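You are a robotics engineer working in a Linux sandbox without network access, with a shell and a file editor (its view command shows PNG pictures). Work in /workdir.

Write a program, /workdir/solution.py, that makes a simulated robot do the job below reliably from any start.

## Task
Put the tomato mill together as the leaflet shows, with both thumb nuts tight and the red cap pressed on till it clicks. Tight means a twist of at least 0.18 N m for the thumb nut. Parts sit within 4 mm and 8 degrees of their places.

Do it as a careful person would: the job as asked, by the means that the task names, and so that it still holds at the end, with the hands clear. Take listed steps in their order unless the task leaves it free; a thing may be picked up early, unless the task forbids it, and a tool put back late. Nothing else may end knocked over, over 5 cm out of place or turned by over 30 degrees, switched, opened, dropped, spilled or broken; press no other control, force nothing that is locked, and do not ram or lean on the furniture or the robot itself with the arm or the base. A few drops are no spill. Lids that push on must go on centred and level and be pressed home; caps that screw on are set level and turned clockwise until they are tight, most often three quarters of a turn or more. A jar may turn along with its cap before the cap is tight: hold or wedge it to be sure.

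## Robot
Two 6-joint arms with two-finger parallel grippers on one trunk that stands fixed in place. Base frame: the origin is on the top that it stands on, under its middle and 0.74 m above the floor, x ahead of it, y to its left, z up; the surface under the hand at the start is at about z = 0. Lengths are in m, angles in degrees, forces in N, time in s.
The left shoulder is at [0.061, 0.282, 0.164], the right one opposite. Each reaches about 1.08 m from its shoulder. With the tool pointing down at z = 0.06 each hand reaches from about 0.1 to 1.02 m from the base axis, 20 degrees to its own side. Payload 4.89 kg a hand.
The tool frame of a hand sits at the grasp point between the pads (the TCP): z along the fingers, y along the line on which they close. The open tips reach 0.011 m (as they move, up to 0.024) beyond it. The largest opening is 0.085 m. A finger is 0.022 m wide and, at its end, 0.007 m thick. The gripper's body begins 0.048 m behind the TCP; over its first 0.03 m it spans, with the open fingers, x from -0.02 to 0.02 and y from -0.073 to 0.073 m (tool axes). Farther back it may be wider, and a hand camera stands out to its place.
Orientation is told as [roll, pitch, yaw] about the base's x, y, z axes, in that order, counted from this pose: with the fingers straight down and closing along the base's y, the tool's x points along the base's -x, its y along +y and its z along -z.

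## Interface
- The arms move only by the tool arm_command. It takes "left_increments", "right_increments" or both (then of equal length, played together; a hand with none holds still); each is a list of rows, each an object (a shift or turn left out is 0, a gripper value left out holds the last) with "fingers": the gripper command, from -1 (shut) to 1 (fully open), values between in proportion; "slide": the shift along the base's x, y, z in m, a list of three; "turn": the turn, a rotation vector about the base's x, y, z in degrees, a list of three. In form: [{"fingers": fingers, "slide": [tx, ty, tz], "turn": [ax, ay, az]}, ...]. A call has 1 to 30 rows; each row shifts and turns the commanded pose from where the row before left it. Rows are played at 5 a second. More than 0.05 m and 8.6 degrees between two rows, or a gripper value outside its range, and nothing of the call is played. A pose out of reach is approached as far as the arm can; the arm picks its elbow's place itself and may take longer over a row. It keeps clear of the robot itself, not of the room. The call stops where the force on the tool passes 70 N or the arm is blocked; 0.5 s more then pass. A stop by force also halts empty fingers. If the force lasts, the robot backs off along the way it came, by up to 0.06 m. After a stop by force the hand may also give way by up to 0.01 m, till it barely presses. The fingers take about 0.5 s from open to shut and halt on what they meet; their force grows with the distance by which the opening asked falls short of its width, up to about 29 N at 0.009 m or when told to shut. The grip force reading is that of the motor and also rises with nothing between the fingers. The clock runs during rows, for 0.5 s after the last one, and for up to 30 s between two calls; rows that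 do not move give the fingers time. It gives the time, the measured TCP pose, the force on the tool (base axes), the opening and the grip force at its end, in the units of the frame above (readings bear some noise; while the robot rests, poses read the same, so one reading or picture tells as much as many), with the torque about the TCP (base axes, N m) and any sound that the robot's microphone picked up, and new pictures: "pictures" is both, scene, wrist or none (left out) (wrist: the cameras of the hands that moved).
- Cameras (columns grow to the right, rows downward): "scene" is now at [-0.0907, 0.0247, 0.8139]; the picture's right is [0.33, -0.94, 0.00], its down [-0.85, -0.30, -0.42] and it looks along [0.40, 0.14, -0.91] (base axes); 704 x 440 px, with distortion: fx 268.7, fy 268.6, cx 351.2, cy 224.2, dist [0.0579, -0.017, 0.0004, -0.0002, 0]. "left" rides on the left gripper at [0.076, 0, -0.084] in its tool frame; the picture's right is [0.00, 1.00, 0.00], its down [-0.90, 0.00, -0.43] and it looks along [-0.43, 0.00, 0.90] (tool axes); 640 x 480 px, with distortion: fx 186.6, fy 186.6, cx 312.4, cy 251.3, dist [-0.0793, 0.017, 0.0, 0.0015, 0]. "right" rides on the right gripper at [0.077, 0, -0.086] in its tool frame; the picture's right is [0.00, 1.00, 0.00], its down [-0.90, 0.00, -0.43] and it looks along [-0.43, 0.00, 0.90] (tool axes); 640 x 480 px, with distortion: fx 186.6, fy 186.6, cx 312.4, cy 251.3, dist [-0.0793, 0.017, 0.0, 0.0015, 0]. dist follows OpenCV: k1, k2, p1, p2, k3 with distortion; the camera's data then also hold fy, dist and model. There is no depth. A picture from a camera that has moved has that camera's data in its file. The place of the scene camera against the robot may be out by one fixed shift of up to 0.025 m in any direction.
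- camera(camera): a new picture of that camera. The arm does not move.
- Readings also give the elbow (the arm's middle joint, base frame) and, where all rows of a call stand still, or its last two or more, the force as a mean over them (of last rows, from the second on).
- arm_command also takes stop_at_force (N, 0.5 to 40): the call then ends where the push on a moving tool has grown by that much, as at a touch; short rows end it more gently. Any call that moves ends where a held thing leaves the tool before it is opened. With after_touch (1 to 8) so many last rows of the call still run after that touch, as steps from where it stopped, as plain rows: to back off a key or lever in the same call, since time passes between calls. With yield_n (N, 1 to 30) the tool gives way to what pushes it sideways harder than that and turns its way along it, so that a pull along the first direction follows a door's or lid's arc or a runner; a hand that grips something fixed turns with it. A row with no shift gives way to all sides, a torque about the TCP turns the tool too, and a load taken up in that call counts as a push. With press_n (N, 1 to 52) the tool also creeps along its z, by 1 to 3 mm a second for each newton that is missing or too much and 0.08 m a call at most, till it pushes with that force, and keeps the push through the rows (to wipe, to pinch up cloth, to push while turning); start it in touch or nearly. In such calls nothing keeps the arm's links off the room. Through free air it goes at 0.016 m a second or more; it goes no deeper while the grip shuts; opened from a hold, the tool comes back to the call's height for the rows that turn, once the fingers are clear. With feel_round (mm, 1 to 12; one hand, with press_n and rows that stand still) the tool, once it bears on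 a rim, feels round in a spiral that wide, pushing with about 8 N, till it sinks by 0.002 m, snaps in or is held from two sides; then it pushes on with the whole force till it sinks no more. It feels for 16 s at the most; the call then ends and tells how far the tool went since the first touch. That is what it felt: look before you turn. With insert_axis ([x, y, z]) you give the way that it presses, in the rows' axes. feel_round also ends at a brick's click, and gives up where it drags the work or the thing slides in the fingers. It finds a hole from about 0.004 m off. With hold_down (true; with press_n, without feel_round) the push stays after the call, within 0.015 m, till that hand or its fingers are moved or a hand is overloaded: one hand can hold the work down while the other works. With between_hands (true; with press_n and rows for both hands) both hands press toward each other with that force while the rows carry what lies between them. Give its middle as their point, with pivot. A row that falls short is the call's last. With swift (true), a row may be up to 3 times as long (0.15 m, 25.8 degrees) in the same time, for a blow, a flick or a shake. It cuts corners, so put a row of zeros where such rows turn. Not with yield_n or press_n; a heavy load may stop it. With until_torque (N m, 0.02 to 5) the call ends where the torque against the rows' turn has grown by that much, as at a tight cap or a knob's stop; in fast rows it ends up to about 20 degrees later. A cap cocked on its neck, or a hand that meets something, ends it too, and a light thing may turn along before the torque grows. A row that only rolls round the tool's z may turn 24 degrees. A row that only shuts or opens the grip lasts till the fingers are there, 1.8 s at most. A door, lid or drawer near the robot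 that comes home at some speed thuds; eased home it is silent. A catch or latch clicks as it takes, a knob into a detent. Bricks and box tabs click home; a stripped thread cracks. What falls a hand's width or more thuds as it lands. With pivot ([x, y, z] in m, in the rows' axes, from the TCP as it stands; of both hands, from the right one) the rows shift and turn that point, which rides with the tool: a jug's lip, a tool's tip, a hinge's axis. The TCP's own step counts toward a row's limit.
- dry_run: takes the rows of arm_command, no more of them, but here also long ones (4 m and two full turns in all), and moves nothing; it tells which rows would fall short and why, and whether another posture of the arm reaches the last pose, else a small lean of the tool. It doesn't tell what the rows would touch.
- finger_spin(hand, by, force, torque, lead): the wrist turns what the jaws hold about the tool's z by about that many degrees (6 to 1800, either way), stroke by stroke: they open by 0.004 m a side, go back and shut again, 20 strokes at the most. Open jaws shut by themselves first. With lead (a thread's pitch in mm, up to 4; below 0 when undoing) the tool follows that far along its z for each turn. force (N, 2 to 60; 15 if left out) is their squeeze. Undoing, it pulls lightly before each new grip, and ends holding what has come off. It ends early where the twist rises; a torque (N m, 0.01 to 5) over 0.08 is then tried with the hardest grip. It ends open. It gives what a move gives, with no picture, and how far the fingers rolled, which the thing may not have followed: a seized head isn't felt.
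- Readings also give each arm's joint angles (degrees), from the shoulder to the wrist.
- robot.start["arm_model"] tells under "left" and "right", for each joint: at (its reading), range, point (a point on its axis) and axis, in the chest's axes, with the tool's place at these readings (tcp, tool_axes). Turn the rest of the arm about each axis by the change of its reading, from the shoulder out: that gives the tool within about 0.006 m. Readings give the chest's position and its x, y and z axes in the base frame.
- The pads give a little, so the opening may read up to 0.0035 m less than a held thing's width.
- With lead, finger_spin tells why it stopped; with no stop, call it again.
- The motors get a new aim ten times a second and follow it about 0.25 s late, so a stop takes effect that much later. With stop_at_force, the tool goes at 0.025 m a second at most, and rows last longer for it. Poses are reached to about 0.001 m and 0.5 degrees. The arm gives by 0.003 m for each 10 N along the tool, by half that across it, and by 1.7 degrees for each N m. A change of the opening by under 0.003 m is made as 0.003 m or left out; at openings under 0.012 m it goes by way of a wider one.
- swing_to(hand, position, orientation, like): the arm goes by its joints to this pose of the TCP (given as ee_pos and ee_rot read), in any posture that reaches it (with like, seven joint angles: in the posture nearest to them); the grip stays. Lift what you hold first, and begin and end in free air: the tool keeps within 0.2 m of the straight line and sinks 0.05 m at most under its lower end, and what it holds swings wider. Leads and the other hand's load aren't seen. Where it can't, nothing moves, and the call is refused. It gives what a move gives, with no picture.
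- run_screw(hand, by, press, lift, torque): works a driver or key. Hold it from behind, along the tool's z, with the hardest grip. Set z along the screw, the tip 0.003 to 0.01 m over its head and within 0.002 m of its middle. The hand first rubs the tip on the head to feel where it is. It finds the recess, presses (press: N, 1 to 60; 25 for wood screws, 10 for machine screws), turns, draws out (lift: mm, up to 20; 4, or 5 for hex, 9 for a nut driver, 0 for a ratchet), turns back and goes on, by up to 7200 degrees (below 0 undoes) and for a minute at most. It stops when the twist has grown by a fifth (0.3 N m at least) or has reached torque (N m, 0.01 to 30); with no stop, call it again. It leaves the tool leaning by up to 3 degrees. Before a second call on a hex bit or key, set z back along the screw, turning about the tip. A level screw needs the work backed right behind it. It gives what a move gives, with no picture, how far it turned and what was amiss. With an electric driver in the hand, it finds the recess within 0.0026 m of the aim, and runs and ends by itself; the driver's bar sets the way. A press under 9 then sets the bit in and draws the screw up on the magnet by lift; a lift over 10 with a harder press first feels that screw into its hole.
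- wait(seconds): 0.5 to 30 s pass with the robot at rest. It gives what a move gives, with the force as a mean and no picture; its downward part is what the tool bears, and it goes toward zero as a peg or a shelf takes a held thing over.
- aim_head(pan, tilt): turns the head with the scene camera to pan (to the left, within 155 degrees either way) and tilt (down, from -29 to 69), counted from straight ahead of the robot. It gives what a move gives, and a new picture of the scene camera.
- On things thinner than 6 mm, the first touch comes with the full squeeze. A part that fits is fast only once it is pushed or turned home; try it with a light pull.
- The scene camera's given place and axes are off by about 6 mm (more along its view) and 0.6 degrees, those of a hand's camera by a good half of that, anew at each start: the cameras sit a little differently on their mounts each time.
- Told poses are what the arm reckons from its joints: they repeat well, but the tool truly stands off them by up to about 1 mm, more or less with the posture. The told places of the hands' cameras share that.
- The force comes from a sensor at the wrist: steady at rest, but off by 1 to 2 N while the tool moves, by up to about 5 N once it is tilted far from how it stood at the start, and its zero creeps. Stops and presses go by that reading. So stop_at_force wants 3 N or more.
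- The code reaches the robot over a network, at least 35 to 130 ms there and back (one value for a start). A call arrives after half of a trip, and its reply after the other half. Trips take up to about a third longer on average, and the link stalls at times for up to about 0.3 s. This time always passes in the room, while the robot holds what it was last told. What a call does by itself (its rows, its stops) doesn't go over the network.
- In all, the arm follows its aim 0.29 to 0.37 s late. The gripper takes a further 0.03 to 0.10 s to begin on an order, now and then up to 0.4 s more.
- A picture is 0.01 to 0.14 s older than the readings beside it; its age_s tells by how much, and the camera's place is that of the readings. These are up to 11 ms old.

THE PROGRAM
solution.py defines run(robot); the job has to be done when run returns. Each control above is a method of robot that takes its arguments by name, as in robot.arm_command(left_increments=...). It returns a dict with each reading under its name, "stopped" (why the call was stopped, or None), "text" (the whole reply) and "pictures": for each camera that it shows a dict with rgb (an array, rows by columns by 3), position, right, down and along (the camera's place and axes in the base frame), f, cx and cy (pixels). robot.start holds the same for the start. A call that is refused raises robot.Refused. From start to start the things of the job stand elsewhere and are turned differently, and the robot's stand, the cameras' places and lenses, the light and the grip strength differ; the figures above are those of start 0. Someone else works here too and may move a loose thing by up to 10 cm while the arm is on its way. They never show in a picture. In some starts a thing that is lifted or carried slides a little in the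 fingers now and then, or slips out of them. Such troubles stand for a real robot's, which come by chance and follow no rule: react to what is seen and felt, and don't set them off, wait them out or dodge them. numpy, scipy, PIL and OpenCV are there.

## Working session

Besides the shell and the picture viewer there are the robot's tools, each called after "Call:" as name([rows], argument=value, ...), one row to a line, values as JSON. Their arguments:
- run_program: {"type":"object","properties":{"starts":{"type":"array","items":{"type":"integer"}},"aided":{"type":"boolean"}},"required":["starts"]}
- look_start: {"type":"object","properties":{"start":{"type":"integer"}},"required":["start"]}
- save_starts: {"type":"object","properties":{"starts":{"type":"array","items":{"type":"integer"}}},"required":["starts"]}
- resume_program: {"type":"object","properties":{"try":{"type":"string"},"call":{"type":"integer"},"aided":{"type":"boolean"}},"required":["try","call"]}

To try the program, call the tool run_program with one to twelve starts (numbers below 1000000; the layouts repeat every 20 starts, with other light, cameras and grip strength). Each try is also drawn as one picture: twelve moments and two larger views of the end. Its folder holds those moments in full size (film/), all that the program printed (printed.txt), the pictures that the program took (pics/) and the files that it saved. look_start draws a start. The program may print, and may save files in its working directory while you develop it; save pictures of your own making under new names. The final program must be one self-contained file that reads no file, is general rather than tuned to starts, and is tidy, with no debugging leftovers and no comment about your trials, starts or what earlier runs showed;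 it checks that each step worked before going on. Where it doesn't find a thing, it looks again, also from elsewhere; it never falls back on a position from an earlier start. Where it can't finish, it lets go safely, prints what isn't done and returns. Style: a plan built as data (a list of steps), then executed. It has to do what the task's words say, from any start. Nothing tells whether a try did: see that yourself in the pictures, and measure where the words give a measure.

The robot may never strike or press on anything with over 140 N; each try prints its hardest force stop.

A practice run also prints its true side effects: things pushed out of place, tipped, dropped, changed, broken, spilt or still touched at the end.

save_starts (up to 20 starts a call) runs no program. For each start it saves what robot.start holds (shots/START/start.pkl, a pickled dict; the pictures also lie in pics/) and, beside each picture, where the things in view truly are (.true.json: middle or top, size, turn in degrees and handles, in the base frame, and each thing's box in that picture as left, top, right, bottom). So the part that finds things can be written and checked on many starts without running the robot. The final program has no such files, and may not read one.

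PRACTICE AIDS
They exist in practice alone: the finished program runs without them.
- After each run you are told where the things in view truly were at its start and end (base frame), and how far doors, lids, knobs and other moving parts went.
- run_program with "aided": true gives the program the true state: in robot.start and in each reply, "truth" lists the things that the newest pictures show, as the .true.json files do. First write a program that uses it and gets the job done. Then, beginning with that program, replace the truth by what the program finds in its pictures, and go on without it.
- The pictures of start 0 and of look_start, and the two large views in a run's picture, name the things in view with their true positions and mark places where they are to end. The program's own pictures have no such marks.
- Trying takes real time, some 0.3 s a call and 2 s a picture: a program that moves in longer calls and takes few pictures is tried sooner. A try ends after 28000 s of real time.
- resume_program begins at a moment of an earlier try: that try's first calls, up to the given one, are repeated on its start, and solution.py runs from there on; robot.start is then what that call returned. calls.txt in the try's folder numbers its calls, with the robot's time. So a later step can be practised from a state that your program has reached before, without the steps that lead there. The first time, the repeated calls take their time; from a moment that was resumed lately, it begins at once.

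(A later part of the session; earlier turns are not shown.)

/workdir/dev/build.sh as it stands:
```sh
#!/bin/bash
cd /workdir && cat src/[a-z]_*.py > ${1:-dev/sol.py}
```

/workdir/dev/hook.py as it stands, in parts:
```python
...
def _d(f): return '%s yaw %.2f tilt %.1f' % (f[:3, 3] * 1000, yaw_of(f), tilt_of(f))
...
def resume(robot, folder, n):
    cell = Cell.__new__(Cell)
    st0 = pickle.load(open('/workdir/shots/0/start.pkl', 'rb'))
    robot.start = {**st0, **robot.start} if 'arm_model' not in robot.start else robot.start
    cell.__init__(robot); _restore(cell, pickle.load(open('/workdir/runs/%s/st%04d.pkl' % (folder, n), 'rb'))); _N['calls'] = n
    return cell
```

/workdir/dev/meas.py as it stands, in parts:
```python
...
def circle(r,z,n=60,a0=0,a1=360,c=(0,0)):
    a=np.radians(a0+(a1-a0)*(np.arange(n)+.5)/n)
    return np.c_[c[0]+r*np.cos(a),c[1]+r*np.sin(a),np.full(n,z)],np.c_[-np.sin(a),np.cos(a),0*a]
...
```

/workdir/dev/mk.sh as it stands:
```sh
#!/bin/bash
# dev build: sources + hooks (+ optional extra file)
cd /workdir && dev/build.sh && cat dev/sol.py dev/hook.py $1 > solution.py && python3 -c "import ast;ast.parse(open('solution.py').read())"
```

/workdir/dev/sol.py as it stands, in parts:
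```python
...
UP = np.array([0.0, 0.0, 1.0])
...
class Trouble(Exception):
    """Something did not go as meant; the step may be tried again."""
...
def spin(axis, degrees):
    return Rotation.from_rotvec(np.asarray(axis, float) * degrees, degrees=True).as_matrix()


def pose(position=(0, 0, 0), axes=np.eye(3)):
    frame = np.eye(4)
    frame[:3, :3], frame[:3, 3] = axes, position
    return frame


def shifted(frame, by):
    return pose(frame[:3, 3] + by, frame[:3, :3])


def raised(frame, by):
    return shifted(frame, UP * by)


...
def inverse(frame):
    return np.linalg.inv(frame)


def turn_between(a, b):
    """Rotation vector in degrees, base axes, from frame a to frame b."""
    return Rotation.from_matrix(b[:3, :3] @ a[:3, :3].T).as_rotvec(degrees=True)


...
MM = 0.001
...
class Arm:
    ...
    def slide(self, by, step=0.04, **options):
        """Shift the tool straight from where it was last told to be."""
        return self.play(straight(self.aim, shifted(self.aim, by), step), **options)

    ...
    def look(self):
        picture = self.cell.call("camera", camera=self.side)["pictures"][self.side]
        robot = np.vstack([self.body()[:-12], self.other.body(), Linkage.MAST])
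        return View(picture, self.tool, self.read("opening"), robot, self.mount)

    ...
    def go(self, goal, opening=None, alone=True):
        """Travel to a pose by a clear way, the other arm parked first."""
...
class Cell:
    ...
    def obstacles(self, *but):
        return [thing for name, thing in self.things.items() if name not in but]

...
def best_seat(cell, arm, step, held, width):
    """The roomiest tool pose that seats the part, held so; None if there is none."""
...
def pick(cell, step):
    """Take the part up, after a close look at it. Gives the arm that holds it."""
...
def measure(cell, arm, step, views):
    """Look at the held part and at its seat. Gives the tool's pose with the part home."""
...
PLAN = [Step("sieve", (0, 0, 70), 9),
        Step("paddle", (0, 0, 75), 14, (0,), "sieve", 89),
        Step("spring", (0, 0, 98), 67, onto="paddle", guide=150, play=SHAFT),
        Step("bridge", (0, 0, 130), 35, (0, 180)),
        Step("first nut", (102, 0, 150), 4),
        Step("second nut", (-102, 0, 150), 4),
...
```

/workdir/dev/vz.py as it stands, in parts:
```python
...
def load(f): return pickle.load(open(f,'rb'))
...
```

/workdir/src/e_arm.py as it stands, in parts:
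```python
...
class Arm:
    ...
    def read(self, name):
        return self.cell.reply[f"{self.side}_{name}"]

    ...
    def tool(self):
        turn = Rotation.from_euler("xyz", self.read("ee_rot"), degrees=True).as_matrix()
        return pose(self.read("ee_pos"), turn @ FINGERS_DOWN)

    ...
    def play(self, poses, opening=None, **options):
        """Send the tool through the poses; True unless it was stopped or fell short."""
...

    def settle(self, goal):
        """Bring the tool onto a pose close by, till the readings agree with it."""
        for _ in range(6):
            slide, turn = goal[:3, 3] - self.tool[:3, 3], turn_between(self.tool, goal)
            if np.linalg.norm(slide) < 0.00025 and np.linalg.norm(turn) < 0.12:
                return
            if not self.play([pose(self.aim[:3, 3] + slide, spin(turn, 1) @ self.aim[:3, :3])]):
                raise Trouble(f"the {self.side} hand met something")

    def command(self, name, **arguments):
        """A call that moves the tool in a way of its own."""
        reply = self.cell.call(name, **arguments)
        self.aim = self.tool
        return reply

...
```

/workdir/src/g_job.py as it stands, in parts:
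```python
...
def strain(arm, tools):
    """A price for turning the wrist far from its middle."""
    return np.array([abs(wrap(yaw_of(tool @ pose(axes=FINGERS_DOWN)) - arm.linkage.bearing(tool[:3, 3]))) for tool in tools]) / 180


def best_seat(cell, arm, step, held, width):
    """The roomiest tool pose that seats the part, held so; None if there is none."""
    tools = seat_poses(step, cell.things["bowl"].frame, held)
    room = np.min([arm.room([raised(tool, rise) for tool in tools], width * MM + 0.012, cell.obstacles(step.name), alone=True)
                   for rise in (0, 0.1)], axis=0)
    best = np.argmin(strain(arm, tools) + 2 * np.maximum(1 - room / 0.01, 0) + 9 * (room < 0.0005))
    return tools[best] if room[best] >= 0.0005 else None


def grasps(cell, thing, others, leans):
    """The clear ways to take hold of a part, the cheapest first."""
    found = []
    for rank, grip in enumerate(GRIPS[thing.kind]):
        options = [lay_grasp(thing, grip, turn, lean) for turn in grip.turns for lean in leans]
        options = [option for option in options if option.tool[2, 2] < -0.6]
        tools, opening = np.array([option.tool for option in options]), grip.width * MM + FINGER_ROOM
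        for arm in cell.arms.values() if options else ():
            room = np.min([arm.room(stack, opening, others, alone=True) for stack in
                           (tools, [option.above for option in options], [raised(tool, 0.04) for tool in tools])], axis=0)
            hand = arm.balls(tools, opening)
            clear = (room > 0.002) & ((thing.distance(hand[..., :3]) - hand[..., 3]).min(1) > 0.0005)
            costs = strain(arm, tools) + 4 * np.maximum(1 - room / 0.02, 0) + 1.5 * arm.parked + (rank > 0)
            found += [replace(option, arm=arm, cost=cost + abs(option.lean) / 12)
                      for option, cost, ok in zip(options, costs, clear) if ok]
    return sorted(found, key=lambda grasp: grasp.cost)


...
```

Call:
run_program(starts=[2])

```text
start 2: the program ran to its end; ended at 121 s after 121 calls; force stops 0; side effects: none; picture: runs/016_start2/film.png
truly, at the start (base frame, m): sieve plate middle [0.293, 0.354, 0.01], turned 119.0 degrees; mill paddle middle [0.463, 0.356, 0.044], turned -55.0 degrees; coil spring middle [0.198, 0.109, 0.016], turned 151.0 degrees; mill bridge middle [0.299, -0.191, 0.016], turned -15.0 degrees; mill crank middle [0.52, -0.388, 0.023], turned -131.0 degrees; thumb nut middle [0.438, -0.267, 0.008], turned 69.0 degrees; thumb nut middle [0.239, -0.357, 0.008], turned -157.0 degrees; crank cap middle [0.484, 0.106, 0.009], turned 77.0 degrees; leaflet middle [0.642, -0.058, 0.133], turned -85.0 degrees; paddle holder middle [0.435, 0.205, 0.014], turned -90.0 degrees; mill bowl middle [0.34, 0.0, 0.077], turned -90.0 degrees
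truly, at the end (base frame, m): sieve plate middle [0.293, 0.354, 0.01], turned 119.0 degrees; mill paddle middle [0.463, 0.356, 0.044], turned -55.0 degrees; coil spring middle [0.198, 0.109, 0.016], turned 151.0 degrees; mill bridge middle [0.299, -0.191, 0.016], turned -15.0 degrees; mill crank middle [0.52, -0.388, 0.023], turned -131.0 degrees; thumb nut middle [0.438, -0.267, 0.008], turned 69.0 degrees; thumb nut middle [0.239, -0.357, 0.008], turned -157.0 degrees; crank cap middle [0.484, 0.106, 0.009], turned 77.0 degrees; mill bowl middle [0.34, 0.0, 0.077], turned -90.0 degrees; bridge holder middle [0.299, -0.191, 0.006], turned -105.0 degrees; leaflet middle [0.642, -0.058, 0.133], turned -85.0 degrees; paddle holder middle [0.435, 0.205, 0.014], turned -90.0 degrees
```

```bash
cd /workdir && python3 -c "
import numpy as np
import matplotlib
" ; python3 - <<'EOF'
import numpy as np,cv2
d=np.load('/workdir/runs/016_start2/noise.npy')
e=d[:,6:]-d[:,:6]
print(e.mean(0),e.std(0))
dd=np.diff(d[:,:6],axis=0)
for k in range(6): print(k,np.corrcoef(dd[:,k],e[1:,k])[0,1], np.corrcoef(np.sign(dd[:,k]),e[1:,k])[0,1])
ims=[]
for k in range(6):
    im=np.full((330,400,3),255,np.uint8);s=45 if k<3 else 120
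    for x,y in zip(d[:,k],d[:,6+k]): cv2.circle(im,(int(200+x*s),int(165-y*s*.8)),2,(0,0,0),-1)
    ims.append(im)
cv2.imwrite('/workdir/v/noise.png',np.vstack([np.hstack(ims[:3]),np.hstack(ims[3:])]))
EOF
```

```text
[ 0.7984387  -0.17756656 -0.08896556 -0.0052969  -0.00744148 -0.00724076] [0.28846759 0.28429325 0.30150799 0.13946294 0.14361001 0.12256689]
0 -0.014869198999885234 0.022747639183696315
1 -0.10236009859352968 -0.11555927823394409
2 -0.047717996058324996 -0.11169655231183555
3 -0.24770076335937302 -0.27229338000503334
4 -0.3212975950975892 -0.309811051148703
5 -0.04352468047000363 -0.15991317876583855Traceback (most recent call last):
  File "<string>", line 3, in <module>
    import matplotlib
ModuleNotFoundError: No module named 'matplotlib'
```

View /workdir/v/noise.png

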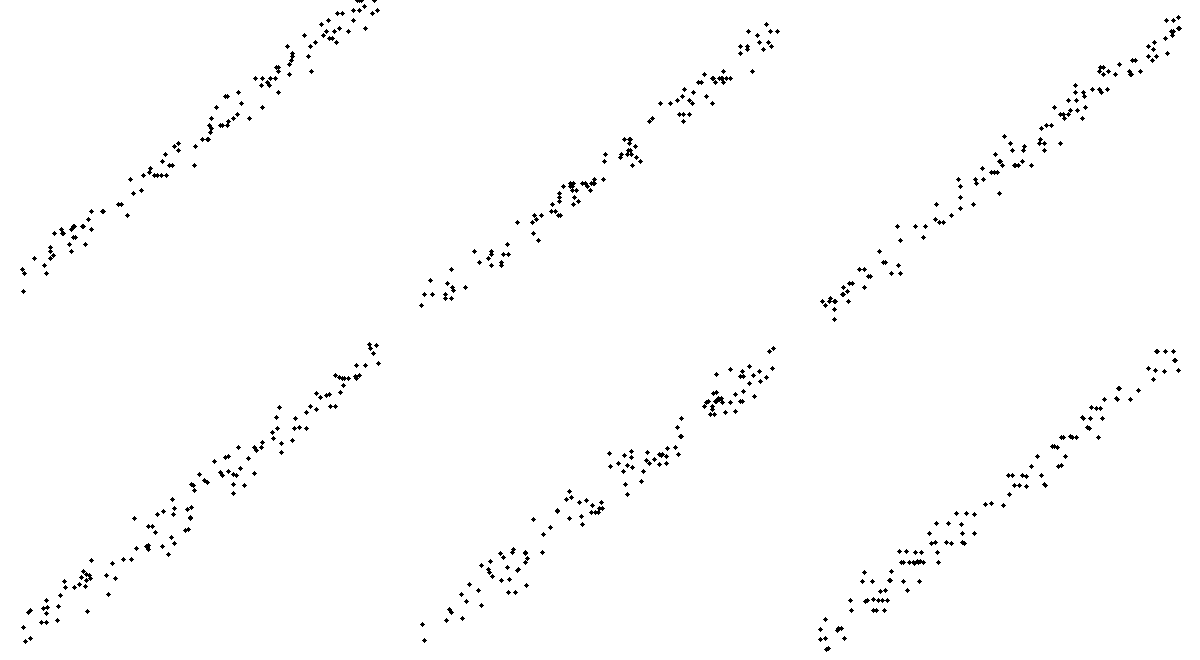

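```bash
cd /workdir && python3 - <<'EOF'
import numpy as np,cv2
np.set_printoptions(precision=2,suppress=True,linewidth=200)
d=np.load('/workdir/runs/016_start2/noise.npy')
e=d[:,6:]-d[:,:6]
st=np.diff(d[:,6:],axis=0);da=np.diff(d[:,:6],axis=0)
for k in range(6):
    qs=np.arange(0.25,1.6,0.01)
    for nm,x in(('step',st[:,k]),('abs',d[:,6+k])):
        r=[abs(np.exp(2j*np.pi*x/q).mean()) for q in qs];print(k,nm,qs[np.argmax(r)],max(r))
    r=[abs((e[:,k]-e[:,k].mean())@np.exp(2j*np.pi*d[:,k]/q))/len(d)/e[:,k].std() for q in qs];print(k,'err vs aim',qs[np.argmax(r)],max(r))
print(np.corrcoef(e.T))
print([np.corrcoef(e[1:,k],e[:-1,k])[0,1] for k in range(6)])
print(np.c_[d[:25,:6],e[:25]])
EOF
```

```text
0 step 1.0900000000000007 0.19974246489993924
0 abs 0.33000000000000007 0.20892060075819516
0 err vs aim 0.8200000000000005 0.17506011620734
1 step 1.0900000000000007 0.23735899644619352
1 abs 1.0000000000000007 0.3491522211086711
1 err vs aim 1.0000000000000007 0.31808926250077946
2 step 0.6200000000000003 0.16920074876581134
2 abs 0.5300000000000002 0.17610856327665875
2 err vs aim 0.5100000000000002 0.1990735846155967
3 step 0.5100000000000002 0.3075841750603466
3 abs 0.3500000000000001 0.22751261158125627
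3 err vs aim 0.5000000000000002 0.18193377348641576
4 step 0.5100000000000002 0.43764780555320987
4 abs 0.5500000000000003 0.29801499053461317
4 err vs aim 0.6200000000000003 0.29035589230056114
5 step 0.5200000000000002 0.569887487658133
5 abs 0.42000000000000015 0.19001155770523664
5 err vs aim 0.3600000000000001 0.23175597904296075
[[ 1.    0.06  0.16  0.19  0.21 -0.  ]
 [ 0.06  1.    0.02 -0.01  0.01  0.2 ]
 [ 0.16  0.02  1.    0.13 -0.07  0.09]
 [ 0.19 -0.01  0.13  1.    0.03  0.05]
 [ 0.21  0.01 -0.07  0.03  1.   -0.14]
 [-0.    0.2   0.09  0.05 -0.14  1.  ]]
[np.float64(0.12784833958101607), np.float64(0.052358434628358014), np.float64(0.06550146984297091), np.float64(0.02579942468401263), np.float64(-0.09365175718577916), np.float64(0.16759827157319548)]
[[ 1.1  -1.84 -3.67 -1.45  0.94  1.24  0.2   0.24 -0.33 -0.07 -0.02  0.08]
 [ 0.85  1.84  0.35  1.31  0.95 -1.49  1.15  0.06 -0.35 -0.09  0.11 -0.02]
 [ 2.86 -3.73  1.84 -0.97  1.09  0.12  1.14  0.13 -0.54  0.18  0.22 -0.02]
 [-1.6  -0.62 -3.77 -1.13  0.51  0.44  0.2  -0.08  0.07  0.23 -0.1   0.06]
 [ 0.92 -0.93  3.98  1.44  0.56  0.45  0.78 -0.47 -0.18  0.03 -0.23  0.05]
 [ 1.51 -0.89 -2.92  0.66  0.08 -0.57  0.79 -0.51 -0.18  0.24  0.36  0.07]
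 [-0.11  3.12  3.47 -0.43  0.21 -0.53  0.11 -0.02 -0.47 -0.15 -0.1   0.04]
 [ 0.75 -1.3  -0.87  1.17 -0.82  0.37  0.55 -0.1  -0.33 -0.1  -0.07 -0.26]
 [-3.33  2.66  2.3  -0.78  1.13 -1.32  0.73 -0.26  0.4  -0.05 -0.26 -0.07]
 [-1.31 -2.8  -0.4   0.89 -0.81 -1.34  0.61  0.4   0.3  -0.03  0.16 -0.05]
 [-0.76 -2.41 -3.27  0.24 -0.6   0.52  1.06  0.01 -0.03  0.   -0.05  0.08]
 [-2.4   3.54 -1.08 -1.18  0.39  1.28  0.6  -0.14 -0.32 -0.13 -0.03 -0.07]
 [-0.48  3.64 -0.   -0.22  0.36  1.49  0.88 -0.44  0.1   0.02 -0.12 -0.19]
 [ 3.59 -0.32  2.06 -0.01  0.09  0.86  1.01 -0.18  0.04  0.22  0.2  -0.06]
 [-0.68  1.88  1.69  1.3  -1.16  0.69  0.68  0.22  0.11 -0.06  0.12  0.12]
 [ 3.42  3.74 -3.88  1.09  1.44  1.37  0.58 -0.34 -0.02 -0.17  0.08 -0.09]
 [-2.81  3.78  3.12  0.97 -0.06 -0.8   0.81 -0.08 -0.52 -0.08 -0.05 -0.09]
 [ 2.42  3.39 -1.87  0.12 -0.17  1.29  0.58 -0.79  0.17  0.23  0.09  0.01]
 [-3.68  1.86  0.91 -1.41  0.66 -1.45  1.08 -0.66  0.09  0.21 -0.23 -0.04]
 [ 2.06  0.1   3.43 -1.3   1.02 -1.3   0.94 -0.   -0.03  0.12 -0.06 -0.19]
 [-1.25 -0.56  3.73  0.19 -0.72 -0.77  0.95 -0.34 -0.63  0.01  0.16 -0.23]
 [ 3.1  -2.19 -3.   -0.64  0.26  0.16  0.7  -0.51 -0.4  -0.04  0.13 -0.06]
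 [ 2.48  0.48 -1.69 -0.26  0.95  0.38  0.12 -0.18 -0.31 -0.36 -0.12 -0.28]
 [ 3.67 -1.04  0.42  0.28  1.04 -1.06  0.13 -0.06 -0.42 -0.27 -0.19  0.16]
 [-0.75  3.28 -3.66  0.97 -0.25  0.99  0.45  0.02 -0.14  0.09  0.01  0.12]]
```

```bash
cd /workdir && python3 - <<'EOF'
import re
s=open('src/e_arm.py').read()
a=s.index('    def settle(self, goal):');b=s.index('    def command(')
s=s[:a]+'''    def settle(self, goal):
        """Bring the tool onto a pose close by, as nearly as the arm's steps of 1 mm and half a degree allow."""
        for attempt in range(3):
            steps = np.r_[(goal[:3, 3] - self.tool[:3, 3]) / MM, turn_between(self.tool, goal) * 2]
            steps = np.round(steps) * (np.abs(steps) > 0.5 + 0.1 * attempt)
            if not steps.any():
                return
            if not self.play([pose(self.aim[:3, 3] + steps[:3] * MM, spin(steps[3:], 0.5) @ self.aim[:3, :3])]):
                raise Trouble(f"the {self.side} hand met something")

'''+s[b:]
open('src/e_arm.py','w').write(s)
s=open('src/g_job.py').read()
a=s.index('    room = np.min([arm.room([raised(tool, rise) for tool in tools], width');b=s.index('def grasps(')
s=s[:a]+'''    tools = tools[strain(arm, tools) < 0.86]
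    if not len(tools):
        return None
    room = np.min([arm.room([raised(tool, rise) for tool in tools], width * MM + 0.012, cell.obstacles(step.name), alone=True)
                   for rise in (0, 0.1)], axis=0)
    best = np.argmin(strain(arm, tools) + 2 * np.maximum(1 - room / 0.01, 0) + 9 * (room < 0.0005))
    return tools[best] if room[best] >= 0.0005 else None


'''+s[b:]
open('src/g_job.py','w').write(s)
EOF
dev/mk.sh
```

```text
(no output)
```

Call:
run_program(starts=[21], aided=true)

```text
start 21: the program ran to its end; ended at 235 s after 117 calls; force stops 0; side effects: none; picture: runs/017_start21/film.png
truly, at the start (base frame, m): sieve plate middle [0.247, 0.406, 0.01], turned 25.0 degrees; mill paddle middle [0.497, 0.349, 0.044], turned 106.0 degrees; coil spring middle [0.204, 0.14, 0.016], turned 150.0 degrees; mill bridge middle [0.348, -0.13, 0.016], turned 4.0 degrees; mill crank middle [0.561, 0.075, 0.023], turned -114.0 degrees; thumb nut middle [0.329, -0.26, 0.008], turned 114.0 degrees; thumb nut middle [0.562, -0.046, 0.008], turned -57.0 degrees; crank cap middle [0.311, 0.223, 0.009], turned 117.0 degrees; mill bowl middle [0.34, 0.05, 0.077], turned -90.0 degrees; leaflet middle [0.71, 0.036, 0.133], turned -90.0 degrees; bridge holder middle [0.348, -0.13, 0.006], turned -86.0 degrees
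truly, at the end (base frame, m): sieve plate middle [0.341, 0.05, 0.08], turned -6.0 degrees; mill paddle middle [0.341, 0.05, 0.12], turned -89.0 degrees; coil spring middle [0.341, 0.05, 0.113], turned 150.0 degrees; mill bridge middle [0.34, 0.05, 0.134], turned 90.0 degrees; mill crank middle [0.561, 0.075, 0.023], turned -114.0 degrees; thumb nut middle [0.329, -0.26, 0.008], turned 114.0 degrees; thumb nut middle [0.562, -0.046, 0.008], turned -57.0 degrees; crank cap middle [0.311, 0.223, 0.009], turned 117.0 degrees; mill bowl middle [0.34, 0.05, 0.077], turned -90.0 degrees; bridge holder middle [0.348, -0.13, 0.006], turned -86.0 degrees; paddle holder middle [0.473, 0.254, 0.014], turned -77.0 degrees; leaflet middle [0.71, 0.036, 0.133], turned -90.0 degrees
 tool got
sieve: 0.2 mm short [-0.79  0.64  0.16] [-0.2, 0.3, 1.9]
[60] grasp paddle right (0, 0, 54) turn 285 lean 0 cost 0.1
[62] recheck paddle [505.58 357.07  -1.43] yaw 105.16 tilt 13.9 m0.65
[67] picked paddle opening 12.7 t=151 held [  0.06   0.02 -64.21] yaw 74.97 tilt 0.3
[69] measure held [ -0.87  -0.02 -63.45] yaw 74.69 tilt 0.2 | bowl [341.05  50.11  -0.07] yaw -90.27 tilt 0.0 m0.85 | onto [ 0.14  0.85 70.17] yaw 60.11 tilt 0.3
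[71] measure held [ -1.17   0.06 -63.18] yaw 74.69 tilt 0.3 | bowl [341.09  50.08  -0.02] yaw -90.32 tilt 0.0 m0.83 | onto [-0.62  1.86 70.17] yaw 60.11 tilt 0.3
   [75 t=165] right joints allow a turn about the tool's z of: [320.0, -20.0] / stopped in row 13 (right hand): the force on the tool changed by as much as was asked; the commanded pose now lies on the row's line, as far along as the tool got
paddle: -0.8 mm short [-0.   -0.53 -0.77] [-0.5, 0.4, 0.6]
[78] grasp spring right (0, 0, 21) turn 15 lean 0 cost 0.3
[80] recheck spring [203.61 139.69   0.  ] yaw 0.00 tilt 0.0 m0.84
[87] picked spring opening 20.4 t=184 held [ -0.27   0.   -35.2 ] yaw -15.10 tilt 0.0
[89] measure held [  0.04  -0.68 -35.2 ] yaw -15.10 tilt 1.8 | bowl [340.44  49.8   -0.22] yaw -90.35 tilt 0.0 m0.84 | onto [ 0.22  1.35 74.11] yaw 0.96 tilt 0.3
[91] measure held [  0.4   -0.33 -35.18] yaw -15.10 tilt 2.4 | bowl [340.53  49.79  -0.16] yaw -90.37 tilt 0.0 m0.85 | onto [ 0.24  1.39 73.92] yaw 1.00 tilt 0.2
   [95 t=202] right joints allow a turn about the tool's z of: [140.0, -200.0] / stopped in row 19 (right hand): the force on the tool changed by as much as was asked; the commanded pose now lies on the row's line, as far along as the tool got
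spring: -0.4 mm short [ 0.2   0.09 -0.41] [-1.1, 0.8, 1.2]
[98] grasp bridge right (22, 0, 4) turn 0 lean -9 cost 4.5
[100] recheck bridge [ 348.35 -129.46   12.13] yaw 3.77 tilt 0.0 m0.84
[106] picked bridge opening 26.0 t=217 held [-19.61   0.01 -25.83] yaw -0.03 tilt 8.7
[108] measure held [-20.2   -0.25 -25.91] yaw -0.13 tilt 9.0 | bowl [340.55  49.74  -0.1 ] yaw -90.42 tilt 0.0 m0.87
[110] measure held [-19.86  -0.21 -25.8 ] yaw -0.16 tilt 9.0 | bowl [340.71  49.82  -0.16] yaw -90.50 tilt 0.0 m0.88
   [114 t=232] right joints allow a turn about the tool's z of: [210.0, -130.0] / stopped in row 27 (right hand): the force on the tool changed by as much as was asked; the commanded pose now lies on the row's line, as far along as the tool got
bridge: 0.2 mm short [ 0.48 -0.08  0.19] [-1.4, 0.2, 0.8]
```

View /workdir/runs/017_start21/film.png

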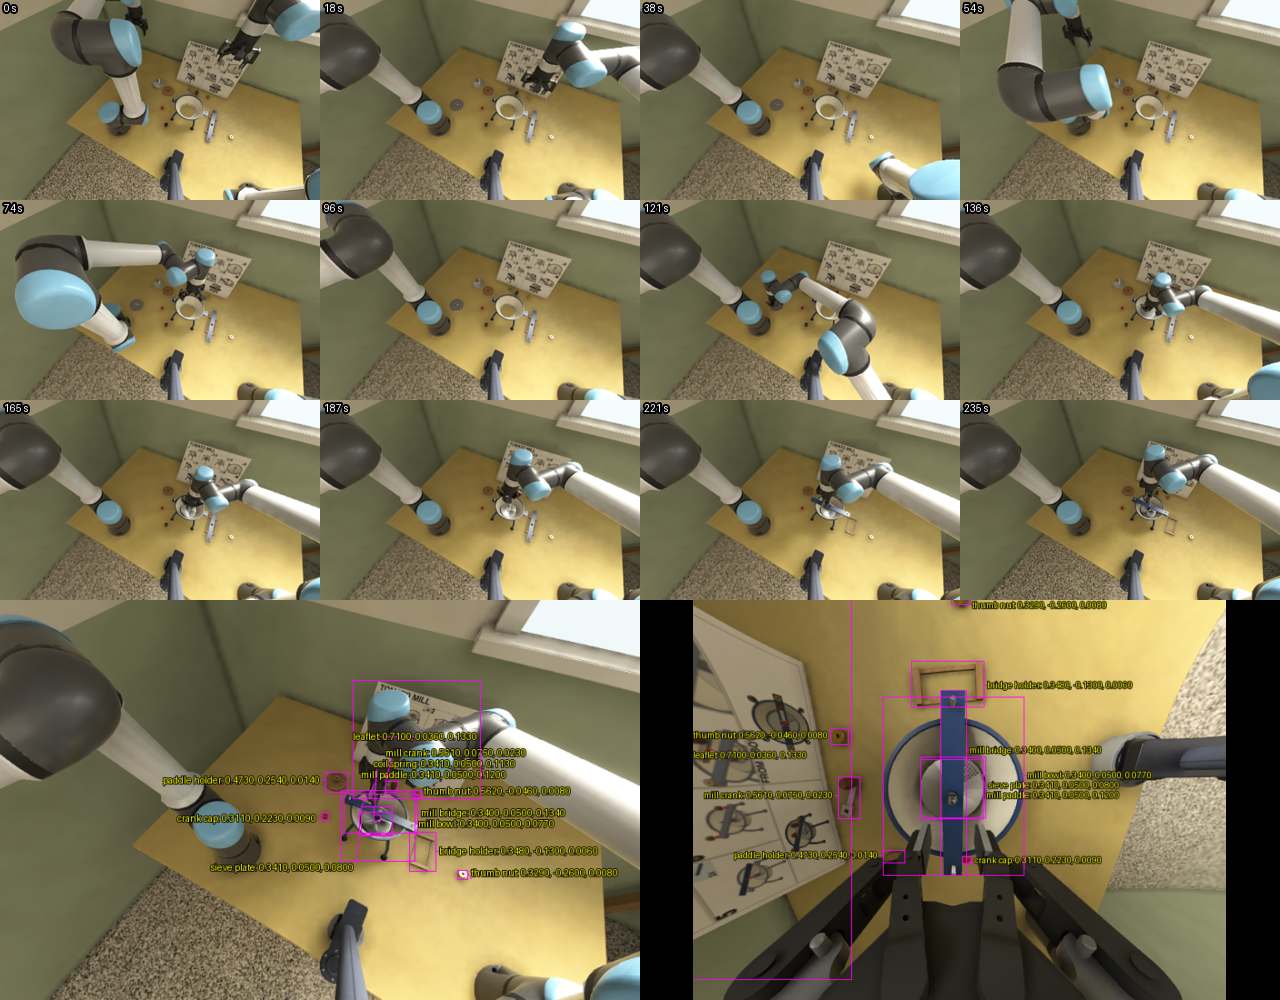

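```bash
cd /workdir && ls runs/017_start21 | head -20; ls runs/017_start21 | wc -l; head -30 runs/017_start21/printed.txt; tail -75 runs/017_start21/log.txt | cut -c1-220
```

```text
calls.txt
film
film.png
log.txt
pics
printed.txt
s0007.pkl
s0009.pkl
s0011.pkl
s0013.pkl
s0015.pkl
s0017.pkl
s0024.pkl
s0026.pkl
s0028.pkl
s0030.pkl
s0032.pkl
s0034.pkl
s0042.pkl
s0051.pkl
152
[34] survey cpu 13 bowl [340.  50.   0.] m0.00; leaflet [617.  35.   0.] m0.88; bridge [ 348. -129.   12.] m0.78; bridge holder [ 348. -129.    0.] m0.00; sieve [248. 407.   0.] m0.71; paddle [505. 356.   1.] m0.64; crank [575. 105.  -0.] m0.61; cap [311. 224.   0.] m0.76; spring [205. 140.   0.] m0.81; first nut [ 329. -259.    0.] m0.69; second nut [560. -48.  -0.] m0.52; paddle holder [474. 254.   0.] m0.60
[34] grasp sieve right (0, 0, 12) turn 75 lean 0 cost 1.5
[42] recheck sieve [247.54 406.82   0.  ] yaw 0.00 tilt 0.0 m0.70
[49] picked sieve opening 22.0 t=125 held [ -0.5   -0.06 -29.1 ] yaw -75.20 tilt 0.3
[51] measure held [ -0.44  -0.28 -28.89] yaw -75.20 tilt 0.5 | bowl [340.58  49.52  -0.17] yaw -90.18 tilt 0.0 m0.79
[53] measure held [ -1.05   0.23 -29.1 ] yaw -75.20 tilt 0.7 | bowl [340.53  49.72  -0.06] yaw -90.31 tilt 0.0 m0.83
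   [57 t=136] right joints allow a turn about the tool's z of: [170.0, -170.0] / stopped in row 10 (right hand): the force on the tool changed by as much as was asked; the commanded pose now lies on the row's line, as far along as the tool got
sieve: 0.2 mm short [-0.79  0.64  0.16] [-0.2, 0.3, 1.9]
[60] grasp paddle right (0, 0, 54) turn 285 lean 0 cost 0.1
[62] recheck paddle [505.58 357.07  -1.43] yaw 105.16 tilt 13.9 m0.65
[67] picked paddle opening 12.7 t=151 held [  0.06   0.02 -64.21] yaw 74.97 tilt 0.3
[69] measure held [ -0.87  -0.02 -63.45] yaw 74.69 tilt 0.2 | bowl [341.05  50.11  -0.07] yaw -90.27 tilt 0.0 m0.85 | onto [ 0.14  0.85 70.17] yaw 60.11 tilt 0.3
[71] measure held [ -1.17   0.06 -63.18] yaw 74.69 tilt 0.3 | bowl [341.09  50.08  -0.02] yaw -90.32 tilt 0.0 m0.83 | onto [-0.62  1.86 70.17] yaw 60.11 tilt 0.3
   [75 t=165] right joints allow a turn about the tool's z of: [320.0, -20.0] / stopped in row 13 (right hand): the force on the tool changed by as much as was asked; the commanded pose now lies on the row's line, as far along as the tool got
paddle: -0.8 mm short [-0.   -0.53 -0.77] [-0.5, 0.4, 0.6]
[78] grasp spring right (0, 0, 21) turn 15 lean 0 cost 0.3
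[80] recheck spring [203.61 139.69   0.  ] yaw 0.00 tilt 0.0 m0.84
[87] picked spring opening 20.4 t=184 held [ -0.27   0.   -35.2 ] yaw -15.10 tilt 0.0
[89] measure held [  0.04  -0.68 -35.2 ] yaw -15.10 tilt 1.8 | bowl [340.44  49.8   -0.22] yaw -90.35 tilt 0.0 m0.84 | onto [ 0.22  1.35 74.11] yaw 0.96 tilt 0.3
[91] measure held [  0.4   -0.33 -35.18] yaw -15.10 tilt 2.4 | bowl [340.53  49.79  -0.16] yaw -90.37 tilt 0.0 m0.85 | onto [ 0.24  1.39 73.92] yaw 1.00 tilt 0.2
   [95 t=202] right joints allow a turn about the tool's z of: [140.0, -200.0] / stopped in row 19 (right hand): the force on the tool changed by as much as was asked; the commanded pose now lies on the row's line, as far along as the tool got
spring: -0.4 mm short [ 0.2   0.09 -0.41] [-1.1, 0.8, 1.2]
[98] grasp bridge right (22, 0, 4) turn 0 lean -9 cost 4.5
[100] recheck bridge [ 348.35 -129.46   12.13] yaw 3.77 tilt 0.0 m0.84
[106] picked bridge opening 26.0 t=217 held [-19.61   0.01 -25.83] yaw -0.03 tilt 8.7
[108] measure held [-20.2   -0.25 -25.91] yaw -0.13 tilt 9.0 | bowl [340.55  49.74  -0.1 ] yaw -90.42 tilt 0.0 m0.87
[110] measure held [-19.86  -0.21 -25.8 ] yaw -0.16 tilt 9.0 | bowl [340.71  49.82  -0.16] yaw -90.50 tilt 0.0 m0.88
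   [114 t=232] right joints allow a turn about the tool's z of: [210.0, -130.0] / stopped in row 27 (right hand): the force on the tool changed by as much as was asked; the commanded pose now lies on the row's line, as far along as the tool got
bridge: 0.2 mm short [ 0.48 -0.08  0.19] [-1.4, 0.2, 0.8]
21 53.9 l 30 d [ 820.3  -154.63    0.  ] [   0.     0.  -129.5] at [395.4 545.3 359.8] [0.0, 0.2, 20.4] F [-0.4, 0.4, 0.4] M [-0.06, -0.05, -0.01] op 85.3 {}
22 55.1 l 2 d [ 19.2  -62.86   0.  ] [  0.    0.  -10.5] at [414.5 482.8 359.7] [0.2, 0.2, 9.9] F [-0.1, -0.2, 0.2] M [0.03, -0.05, 0.0] op 85.3 {}
23 57.2 l 7 d [   5.47 -182.41  -50.  ] [  0.   0. -10.] at [420.2 300.  310.4] [0.3, 0.0, 0.1] F [-0.4, 0.3, -0.3] M [-0.02, -0.05, 0.0] op 85.3 {}
25 60.3 l 11 d [ -40. -280.    0.] [ 0.  0. -0.] at [379.8  19.4 309.9] [0.3, 0.0, 0.1] F [-0.1, 0.3, 0.6] M [0.01, 0.0, 0.0] op 85.3 {}
27 63.6 l 12 d [ -80. -300.    0.] [  0.   0. -60.] at [ 300.  -280.1  309.7] [-0.1, 0.2, -59.9] F [0.0, 0.1, 0.1] M [0.02, 0.0, -0.01] op 85.3 {}
29 66.8 l 11 d [  21.43  306.89 -110.  ] [  0.   0. -70.] at [321.4  27.3 199.8] [0.1, -0.1, -130.2] F [0.5, -0.6, 0.0] M [0.09, 0.07, 0.0] op 85.3 {}
31 70.3 l 13 d [42.26  3.7  60.  ] [ 0.  0. 90.] at [362.9  30.8 260. ] [-0.1, 0.0, -40.2] F [0.2, 0.0, -0.2] M [0.0, 0.02, -0.02] op 85.3 {}
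33 73.8 l 13 d [ -3.7   42.26 -60.  ] [ 0.  0. 90.] at [360.2  73.7 200.3] [-0.1, 0.1, 50.1] F [0.0, -0.3, 0.3] M [0.05, -0.03, -0.01] op 85.3 {}
35 89.0 l 16 d [ 54.53 409.56 160.  ] [  0.   0. -40.] at [414.6 482.5 359.8] [0.1, 0.2, 9.9] F [-0.2, -0.3, 0.0] M [0.07, -0.03, -0.02] op 85.3 {}
36 95.8 l 30 d [-778.81  243.86    0.  ] [  0.     0.   134.17] at [-364.7  726.   359.7] [-0.3, 0.0, 144.1] F [0.0, 0.1, 0.0] M [0.01, 0.02, 0.0] op 85.3 {}
37 97.1 l 2 d [-60.7  -26.37   0.  ] [0.   0.   5.83] at [-425.3  699.7  359.2] [-0.2, -0.1, 150.0] F [-0.3, -0.4, -0.1] M [0.07, -0.02, 0.0] op 85.3 {}
38 104.7 r 30 d [820.3  154.63   0.  ] [  0.    0.  129.5] at [ 394.9 -545.6  360.5] [0.2, 0.1, -20.6] F [-0.5, -0.1, -0.3] M [0.01, -0.07, 0.0] op 85.3 {}
39 106.1 r 2 d [19.2  62.86  0.  ] [ 0.   0.  10.5] at [ 414.2 -482.7  360.5] [0.0, -0.1, -9.9] F [-1.2, -0.5, -0.6] M [0.07, -0.16, 0.02] op 85.3 {}
40 113.2 r 30 d [  68.87  641.09 -269.49] [ 0.   0.  62.2] at [482.1 158.7  90.2] [-0.1, -0.1, 52.3] F [-0.2, 0.3, -0.6] M [-0.04, -0.01, 0.02] op 42.0 {}
41 116.3 r 12 d [-235.54  248.18  -24.  ] [ 0.   0.  22.8] at [247.4 406.6  66.7] [0.3, 0.0, 74.7] F [-0.4, -0.5, -0.2] M [0.08, -0.06, 0.02] op 42.0 {}
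43 117.5 r 1 d [0. 0. 0.] [-0.  -0.5  0.5] at [247.2 406.5  66.5] [-0.4, 0.0, 75.2] F [0.2, 0.1, -0.1] M [0.0, 0.02, 0.0] op 42.0 {}
44 118.4 r 1 d [0. 0. 0.] [0.  0.5 0. ] at [247.4 406.5  66.5] [0.3, -0.1, 75.2] F [-0.9, -0.1, -0.7] M [0.01, -0.13, 0.02] op 42.0 {}
45 120.8 r 8 d [  0.14   0.32 -37.49] [0. 0. 0.] at [247.6 406.2  29.2] [0.3, -0.1, 75.2] F [-0.3, 0.4, 0.6] M [-0.05, -0.03, 0.01] op 42.0 {'stop_at_force': 5}
46 121.7 r 1 d [0. 1. 0.] [-0.  -0.5 -0. ] at [247.  407.3  29. ] [-0.4, 0.0, 75.2] F [0.1, -0.3, -1.0] M [0.04, 0.02, 0.02] op 42.0 {}
47 122.6 r 1 d [0. 0. 0.] [0.  0.5 0. ] at [247.1 407.4  29.1] [0.3, -0.1, 75.2] F [-0.2, -0.3, -0.1] M [0.03, -0.03, 0.01] op 42.0 {}
48 123.8 r 1 d [0. 0. 0.] [0. 0. 0.] at [247.1 407.4  29.1] [0.3, -0.1, 75.2] F [0.1, -0.3, 0.3] M [-0.01, -0.09, 0.0] op 22.0 {}
49 125.1 r 3 d [ 0.  0. 40.] [0. 0. 0.] at [247.4 407.2  69. ] [0.3, 0.0, 75.2] F [-0.4, 0.6, -1.9] M [-0.09, -0.05, -0.01] op 22.0 {}
50 128.4 r 12 d [  67.21 -333.22  138.25] [  0.23   0.21 -30.59] at [314.3  74.  207.2] [0.4, 0.0, 45.0] F [-0.4, 0.0, -1.0] M [0.0, -0.06, 0.01] op 22.0 {}
52 130.0 r 3 d [ 25.28 -24.88 -93.55] [ 0.03 -0.55  0.09] at [340.   48.5 113.4] [-0.1, -0.7, 45.0] F [-0.5, 0.0, -1.3] M [0.0, -0.06, 0.02] op 22.0 {}
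54 131.2 r 1 d [ 2.  1. -3.] [0. 1. 0.] at [342.5  50.1 110.6] [0.7, 0.2, 45.0] F [-0.7, -1.1, -1.0] M [0.14, -0.1, 0.0] op 22.0 {}
55 132.2 r 1 d [-1.  0.  0.] [ 0.5 -0.5  0. ] at [341.   50.5 111. ] [0.6, -0.3, 45.0] F [-0.3, -0.3, -1.6] M [0.03, -0.04, 0.0] op 22.0 {}
56 133.1 r 1 d [ 0.  0. -1.] [0. 0. 0.] at [340.8  50.4 109.9] [0.6, -0.3, 45.0] F [-0.2, -0.2, -1.3] M [0.03, -0.02, 0.0] op 22.0 {}
57 135.8 r 10 d [  0.   0. -14.] [0. 0. 0.] at [340.8  50.6  99.2] [0.4, -0.3, 45.0] F [-0.2, 0.3, 1.9] M [-0.12, -0.09, 0.01] op 22.0 {'stop_at_force': 4}
58 136.9 r 1 d [0. 0. 0.] [0. 0. 0.] at [340.9  50.5  99.2] [0.9, -0.5, 45.1] F [-0.7, 0.3, 0.7] M [-0.05, -0.09, 0.0] op 34.4 {}
59 139.1 r 7 d [  0.    0.  120.8] [0. 0. 0.] at [340.8  50.3 220.6] [0.9, -0.5, 45.1] F [-0.3, 0.0, -0.9] M [0.0, -0.04, 0.0] op 34.4 {}
61 142.6 r 11 d [143.45 281.17 -84.42] [ 10.54  -7.31 -14.29] at [484.1 331.6 135.5] [4.7, -12.9, 30.1] F [-1.4, -1.2, -1.0] M [0.18, -0.22, -0.02] op 34.4 {}
63 143.8 r 1 d [-1.  1. -3.] [ 0.  -0.5 -0.5] at [483.2 332.2 132.9] [4.3, -13.3, 29.7] F [-1.6, -0.5, 0.1] M [0.04, -0.22, -0.03] op 34.4 {}
64 147.5 r 15 d [ 12.16  13.34 -72.  ] [0. 0. 0.] at [495.2 345.6  60.9] [4.3, -13.4, 29.8] F [-1.0, -0.9, -0.5] M [0.11, -0.14, 0.0] op 34.4 {'stop_at_force': 5}
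65 148.4 r 1 d [0. 0. 0.] [0.  0.5 0. ] at [495.4 345.5  60.9] [4.4, -12.9, 29.7] F [-0.9, -0.9, -0.3] M [0.1, -0.11, -0.01] op 34.4 {}
66 149.6 r 1 d [0. 0. 0.] [0. 0. 0.] at [495.3 346.1  61. ] [4.4, -12.9, 29.7] F [-0.8, 0.1, -0.4] M [0.04, -0.1, 0.0] op 12.7 {}
67 150.9 r 3 d [ 0.  0. 40.] [0. 0. 0.] at [495. 346. 101.] [4.4, -12.9, 29.7] F [-0.7, -0.1, -2.2] M [0.01, -0.11, -0.02] op 12.7 {}
68 156.7 r 24 d [-146.22 -330.3   141.56] [ -7.08  -6.12 164.49] at [348.9  15.5 242.4] [0.5, 0.1, -165.3] F [-0.3, 0.6, -2.7] M [-0.13, -0.03, 0.0] op 12.7 {}
70 158.3 r 3 d [ -8.32  34.12 -83.76] [-0.23  0.14  0.32] at [340.7  50.  158.5] [0.4, -0.1, -165.3] F [-0.4, 0.1, -1.1] M [-0.04, -0.05, 0.02] op 12.7 {}
72 159.6 r 1 d [ 1.  1. -4.] [0.  0.  0.5] at [341.9  50.4 154.9] [0.4, -0.1, -164.8] F [-1.0, 0.4, -1.7] M [-0.07, -0.14, 0.02] op 12.7 {}
73 160.6 r 1 d [ 0.  0. -1.] [0. 0. 0.] at [341.8  50.4 153.4] [0.4, -0.1, -164.8] F [-0.9, 0.4, -2.5] M [-0.08, -0.12, 0.01] op 12.7 {}
74 161.5 r 1 d [0. 0. 1.] [0. 0. 0.] at [341.9  50.3 154.3] [0.4, -0.2, -164.8] F [-1.4, 0.6, -1.7] M [-0.09, -0.2, 0.01] op 12.7 {}
75 165.0 r 13 d [  0.   0. -19.] [0. 0. 0.] at [341.8  50.3 137.4] [0.4, -0.1, -164.8] F [-0.5, 0.4, 0.6] M [-0.08, -0.08, 0.02] op 12.7 {'stop_at_force': 4}
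76 166.2 r 1 d [0. 0. 0.] [0. 0. 0.] at [341.8  50.2 137.3] [0.4, -0.1, -164.8] F [-0.6, 0.4, 0.4] M [-0.09, -0.08, 0.02] op 25.2 {}
77 167.9 r 5 d [ 0.   0.  82.6] [0. 0. 0.] at [341.8  50.5 219.5] [0.4, -0.1, -164.8] F [-0.7, 0.3, -0.3] M [-0.06, -0.09, -0.01] op 25.2 {}
79 175.0 r 28 d [-136.79   89.66 -140.43] [   0.     -0.26 -180.2 ] at [204.6 139.8  79.5] [0.0, 0.0, 15.1] F [-0.4, 0.4, -0.2] M [-0.07, -0.05, 0.0] op 40.0 {}
81 176.1 r 1 d [-1.  0.  0.] [0. 0. 0.] at [204.7 139.8  79.6] [0.0, 0.0, 15.1] F [-0.5, 0.7, -0.5] M [-0.11, -0.06, 0.0] op 40.0 {}
82 177.1 r 1 d [-1.  0.  0.] [0. 0. 0.] at [203.3 140.4  79.7] [0.0, 0.0, 15.1] F [-0.9, 0.9, 0.1] M [-0.15, -0.12, 0.0] op 40.0 {}
83 178.0 r 1 d [ 0. -1.  0.] [0. 0. 0.] at [202.9 138.8  79.7] [0.0, 0.0, 15.1] F [-0.6, 0.7, -0.4] M [-0.13, -0.09, 0.0] op 40.0 {}
84 180.6 r 9 d [  0.71   0.89 -44.63] [0. 0. 0.] at [203.5 140.4  34.3] [0.0, 0.0, 15.1] F [-0.3, 0.5, -0.4] M [-0.09, -0.04, 0.01] op 40.0 {'stop_at_force': 5}
85 181.5 r 1 d [ 0. -1.  1.] [0. 0. 0.] at [204.  139.3  35.2] [0.0, 0.0, 15.1] F [0.0, 0.6, 0.1] M [-0.13, -0.01, 0.0] op 40.0 {}
86 182.7 r 1 d [0. 0. 0.] [0. 0. 0.] at [204.  139.3  35.2] [0.0, 0.0, 15.1] F [-0.2, 0.9, 0.5] M [-0.18, -0.01, 0.0] op 20.4 {}
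87 184.0 r 3 d [ 0.  0. 40.] [0. 0. 0.] at [204.1 138.9  75.2] [0.0, 0.0, 15.1] F [-1.0, 0.1, -0.9] M [-0.04, -0.15, 0.0] op 20.4 {}
88 186.8 r 10 d [128.7  -54.86 139.24] [ 0.    0.   -0.22] at [333.   84.6 214.3] [0.0, 0.0, 15.1] F [-1.7, 0.4, -0.8] M [-0.1, -0.25, 0.0] op 20.4 {}
90 188.3 r 2 d [  9.91 -33.29  -9.22] [-0.41  1.8   0.32] at [342.2  51.2 205.6] [0.1, 1.6, 15.1] F [-1.2, 1.5, -0.3] M [-0.24, -0.17, 0.01] op 20.4 {}
92 189.6 r 1 d [ 0. -1. -4.] [-0.5  0.5 -0. ] at [342.6  50.5 201.2] [-0.1, 2.4, 15.1] F [-1.0, -0.1, 0.1] M [-0.01, -0.15, 0.01] op 20.4 {}
93 190.6 r 1 d [0. 0. 1.] [0. 0. 0.] at [342.4  50.2 202.2] [-0.1, 2.4, 15.1] F [-0.8, -0.2, -0.5] M [-0.01, -0.1, 0.0] op 20.4 {}
94 197.3 r 30 d [  0.     0.   -44.08] [0. 0. 0.] at [342.3  50.1 156.8] [-0.1, 2.4, 15.1] F [-1.1, 0.4, 0.3] M [-0.08, -0.17, 0.01] op 20.4 {'stop_at_force': 4}
95 201.8 r 19 d [  0.     0.   -27.92] [0. 0. 0.] at [342.8  50.3 132.6] [-0.1, 2.4, 15.1] F [-1.1, 0.8, 1.2] M [-0.14, -0.12, 0.01] op 20.4 {'stop_at_force': 4}
96 203.0 r 1 d [0. 0. 0.] [0. 0. 0.] at [342.8  50.3 132.5] [-0.1, 2.4, 15.1] F [-0.4, 1.1, 0.6] M [-0.18, -0.06, 0.02] op 32.8 {}
97 204.7 r 5 d [ 0.   0.  87.4] [0. 0. 0.] at [342.5  49.9 220.2] [0.0, 2.4, 15.1] F [-0.8, 0.2, -0.6] M [-0.06, -0.09, -0.01] op 32.8 {}
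99 208.2 r 12 d [  33.55 -177.77 -149.28] [ -0.99   6.52 -11.22] at [ 376.  -127.8   70.5] [0.0, 8.8, 4.3] F [-0.3, 0.3, 0.5] M [-0.07, -0.05, 0.0] op 45.6 {}
101 209.3 r 1 d [1. 0. 0.] [-0.   0.  -0.5] at [ 377.  -127.5   70.4] [0.0, 8.8, 3.8] F [0.1, 1.2, -0.5] M [-0.2, 0.02, 0.03] op 45.6 {}
102 211.7 r 8 d [ -5.84  -0.46 -36.03] [0. 0. 0.] at [ 371.4 -128.2   34.9] [0.0, 8.8, 3.8] F [-1.0, 0.7, -0.1] M [-0.13, -0.14, 0.03] op 45.6 {'stop_at_force': 5}
103 212.6 r 1 d [ 0.  0. -1.] [0. 0. 0.] at [ 371.7 -128.2   33.5] [0.0, 8.8, 3.8] F [-0.7, 0.9, 0.3] M [-0.16, -0.11, 0.02] op 45.6 {}
104 213.6 r 1 d [0. 0. 1.] [0. 0. 0.] at [ 371.5 -128.2   34.6] [0.0, 8.8, 3.8] F [-0.6, 0.8, 0.4] M [-0.15, -0.09, 0.02] op 46.1 {}
105 215.4 r 1 d [0. 0. 0.] [0. 0. 0.] at [ 371.6 -128.1   34.7] [0.0, 8.7, 3.8] F [-1.1, 0.4, 1.2] M [-0.13, -0.16, 0.01] op 26.0 {}
106 216.7 r 3 d [ 0.  0. 40.] [0. 0. 0.] at [ 371.  -128.8   74.7] [0.0, 8.8, 3.8] F [-0.4, 0.8, -2.0] M [-0.14, -0.08, 0.01] op 26.0 {}
107 221.2 r 18 d [-65.83 201.23 127.71] [ 0.2  -0.19 86.27] at [305.6  72.6 202.3] [0.0, 8.6, 89.9] F [-0.2, 0.7, -1.2] M [-0.09, -0.04, 0.0] op 26.0 {}
109 222.6 r 2 d [34.74  0.46 -9.08] [-0.32 -0.01  0.06] at [340.5  72.7 193.5] [-0.2, 9.0, 89.9] F [-0.6, 0.2, -1.4] M [-0.02, -0.1, 0.03] op 26.0 {}
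111 223.8 r 1 d [ 0.  1. -4.] [-0.   0.  -0.5] at [340.   73.8 188.9] [-0.2, 8.9, 89.4] F [-0.3, 0.2, -1.1] M [-0.01, -0.04, 0.01] op 26.0 {}
112 224.8 r 1 d [1. 0. 0.] [0. 0. 0.] at [341.   74.2 189.6] [-0.2, 8.9, 89.4] F [0.1, 0.3, -0.9] M [-0.03, 0.02, -0.01] op 26.0 {}
113 225.7 r 1 d [ 0. -1.  0.] [0. 0. 0.] at [341.5  73.4 189. ] [-0.2, 8.9, 89.4] F [-0.9, 0.3, -2.0] M [-0.07, -0.13, 0.02] op 26.0 {}
114 231.9 r 27 d [  0.   0. -40.] [0. 0. 0.] at [341.1  73.4 152.4] [-0.1, 8.9, 89.5] F [-1.4, 0.2, 0.8] M [-0.27, -0.06, -0.04] op 26.0 {'stop_at_force': 4}
115 233.0 r 1 d [0. 0. 0.] [0. 0. 0.] at [341.1  73.3 152.4] [-0.1, 8.9, 89.4] F [-1.0, 0.4, -1.0] M [-0.1, -0.15, 0.03] op 38.4 {}
116 234.6 r 4 d [ 0.   0.  67.6] [0. 0. 0.] at [340.8  73.  220.7] [-0.2, 8.9, 89.4] F [-0.7, 0.9, -0.5] M [-0.17, -0.09, -0.01] op 38.4 {}
```

```bash
cd /workdir && tail -4 runs/017_start21/calls.txt; head -3 runs/017_start21/calls.txt; ls runs/017_start21/st011*; cat > dev/x_nut.py <<'EOF'
def run(robot):
    cell=resume(robot,'017_start21',116)
    print(robot.start.keys())
    step=PLAN[4]
    arm=pick(cell,step)
    home, views = best_seat(cell, arm, step, arm.load.frame, arm.grasp.grip.width), []
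    clear = raised(home, max(0.178 - step.seat[2] * MM, step.entry * MM + 0.015))
    arm.go(shifted(clear, clear[:3, 1] * 0.035))
    home = measure(cell, arm, step, views)
    arm.play([raised(home, clear[2, 3] - home[2, 3]), raised(home, step.entry * MM + 0.006)])
    home = measure(cell, arm, step, views)
    arm.settle(raised(home, step.entry * MM + 0.002))
    arm.slide(-UP * 0.022, 0.001, stop_at_force=3)
    print('nut at',_d(inverse(cell.things['bowl'].frame)@arm.tool@arm.load.frame))
    arm.look()
    for k in range(3):
        r=arm.command('finger_spin',hand=arm.side,by=720,lead=1.0,torque=0.25)
        print(r['text']);print(arm.tool[:3,3]*1000)
        arm.look()
EOF
dev/mk.sh dev/x_nut.py
```

```text
114 231.9 s arm_command
115 233.0 s arm_command
116 234.6 s arm_command
117 234.7 s camera
1 0.9 s arm_command
2 1.9 s arm_command
3 4.0 s arm_command
runs/017_start21/st0110.pkl
runs/017_start21/st0111.pkl
runs/017_start21/st0112.pkl
runs/017_start21/st0113.pkl
runs/017_start21/st0114.pkl
runs/017_start21/st0115.pkl
runs/017_start21/st0116.pkl
```

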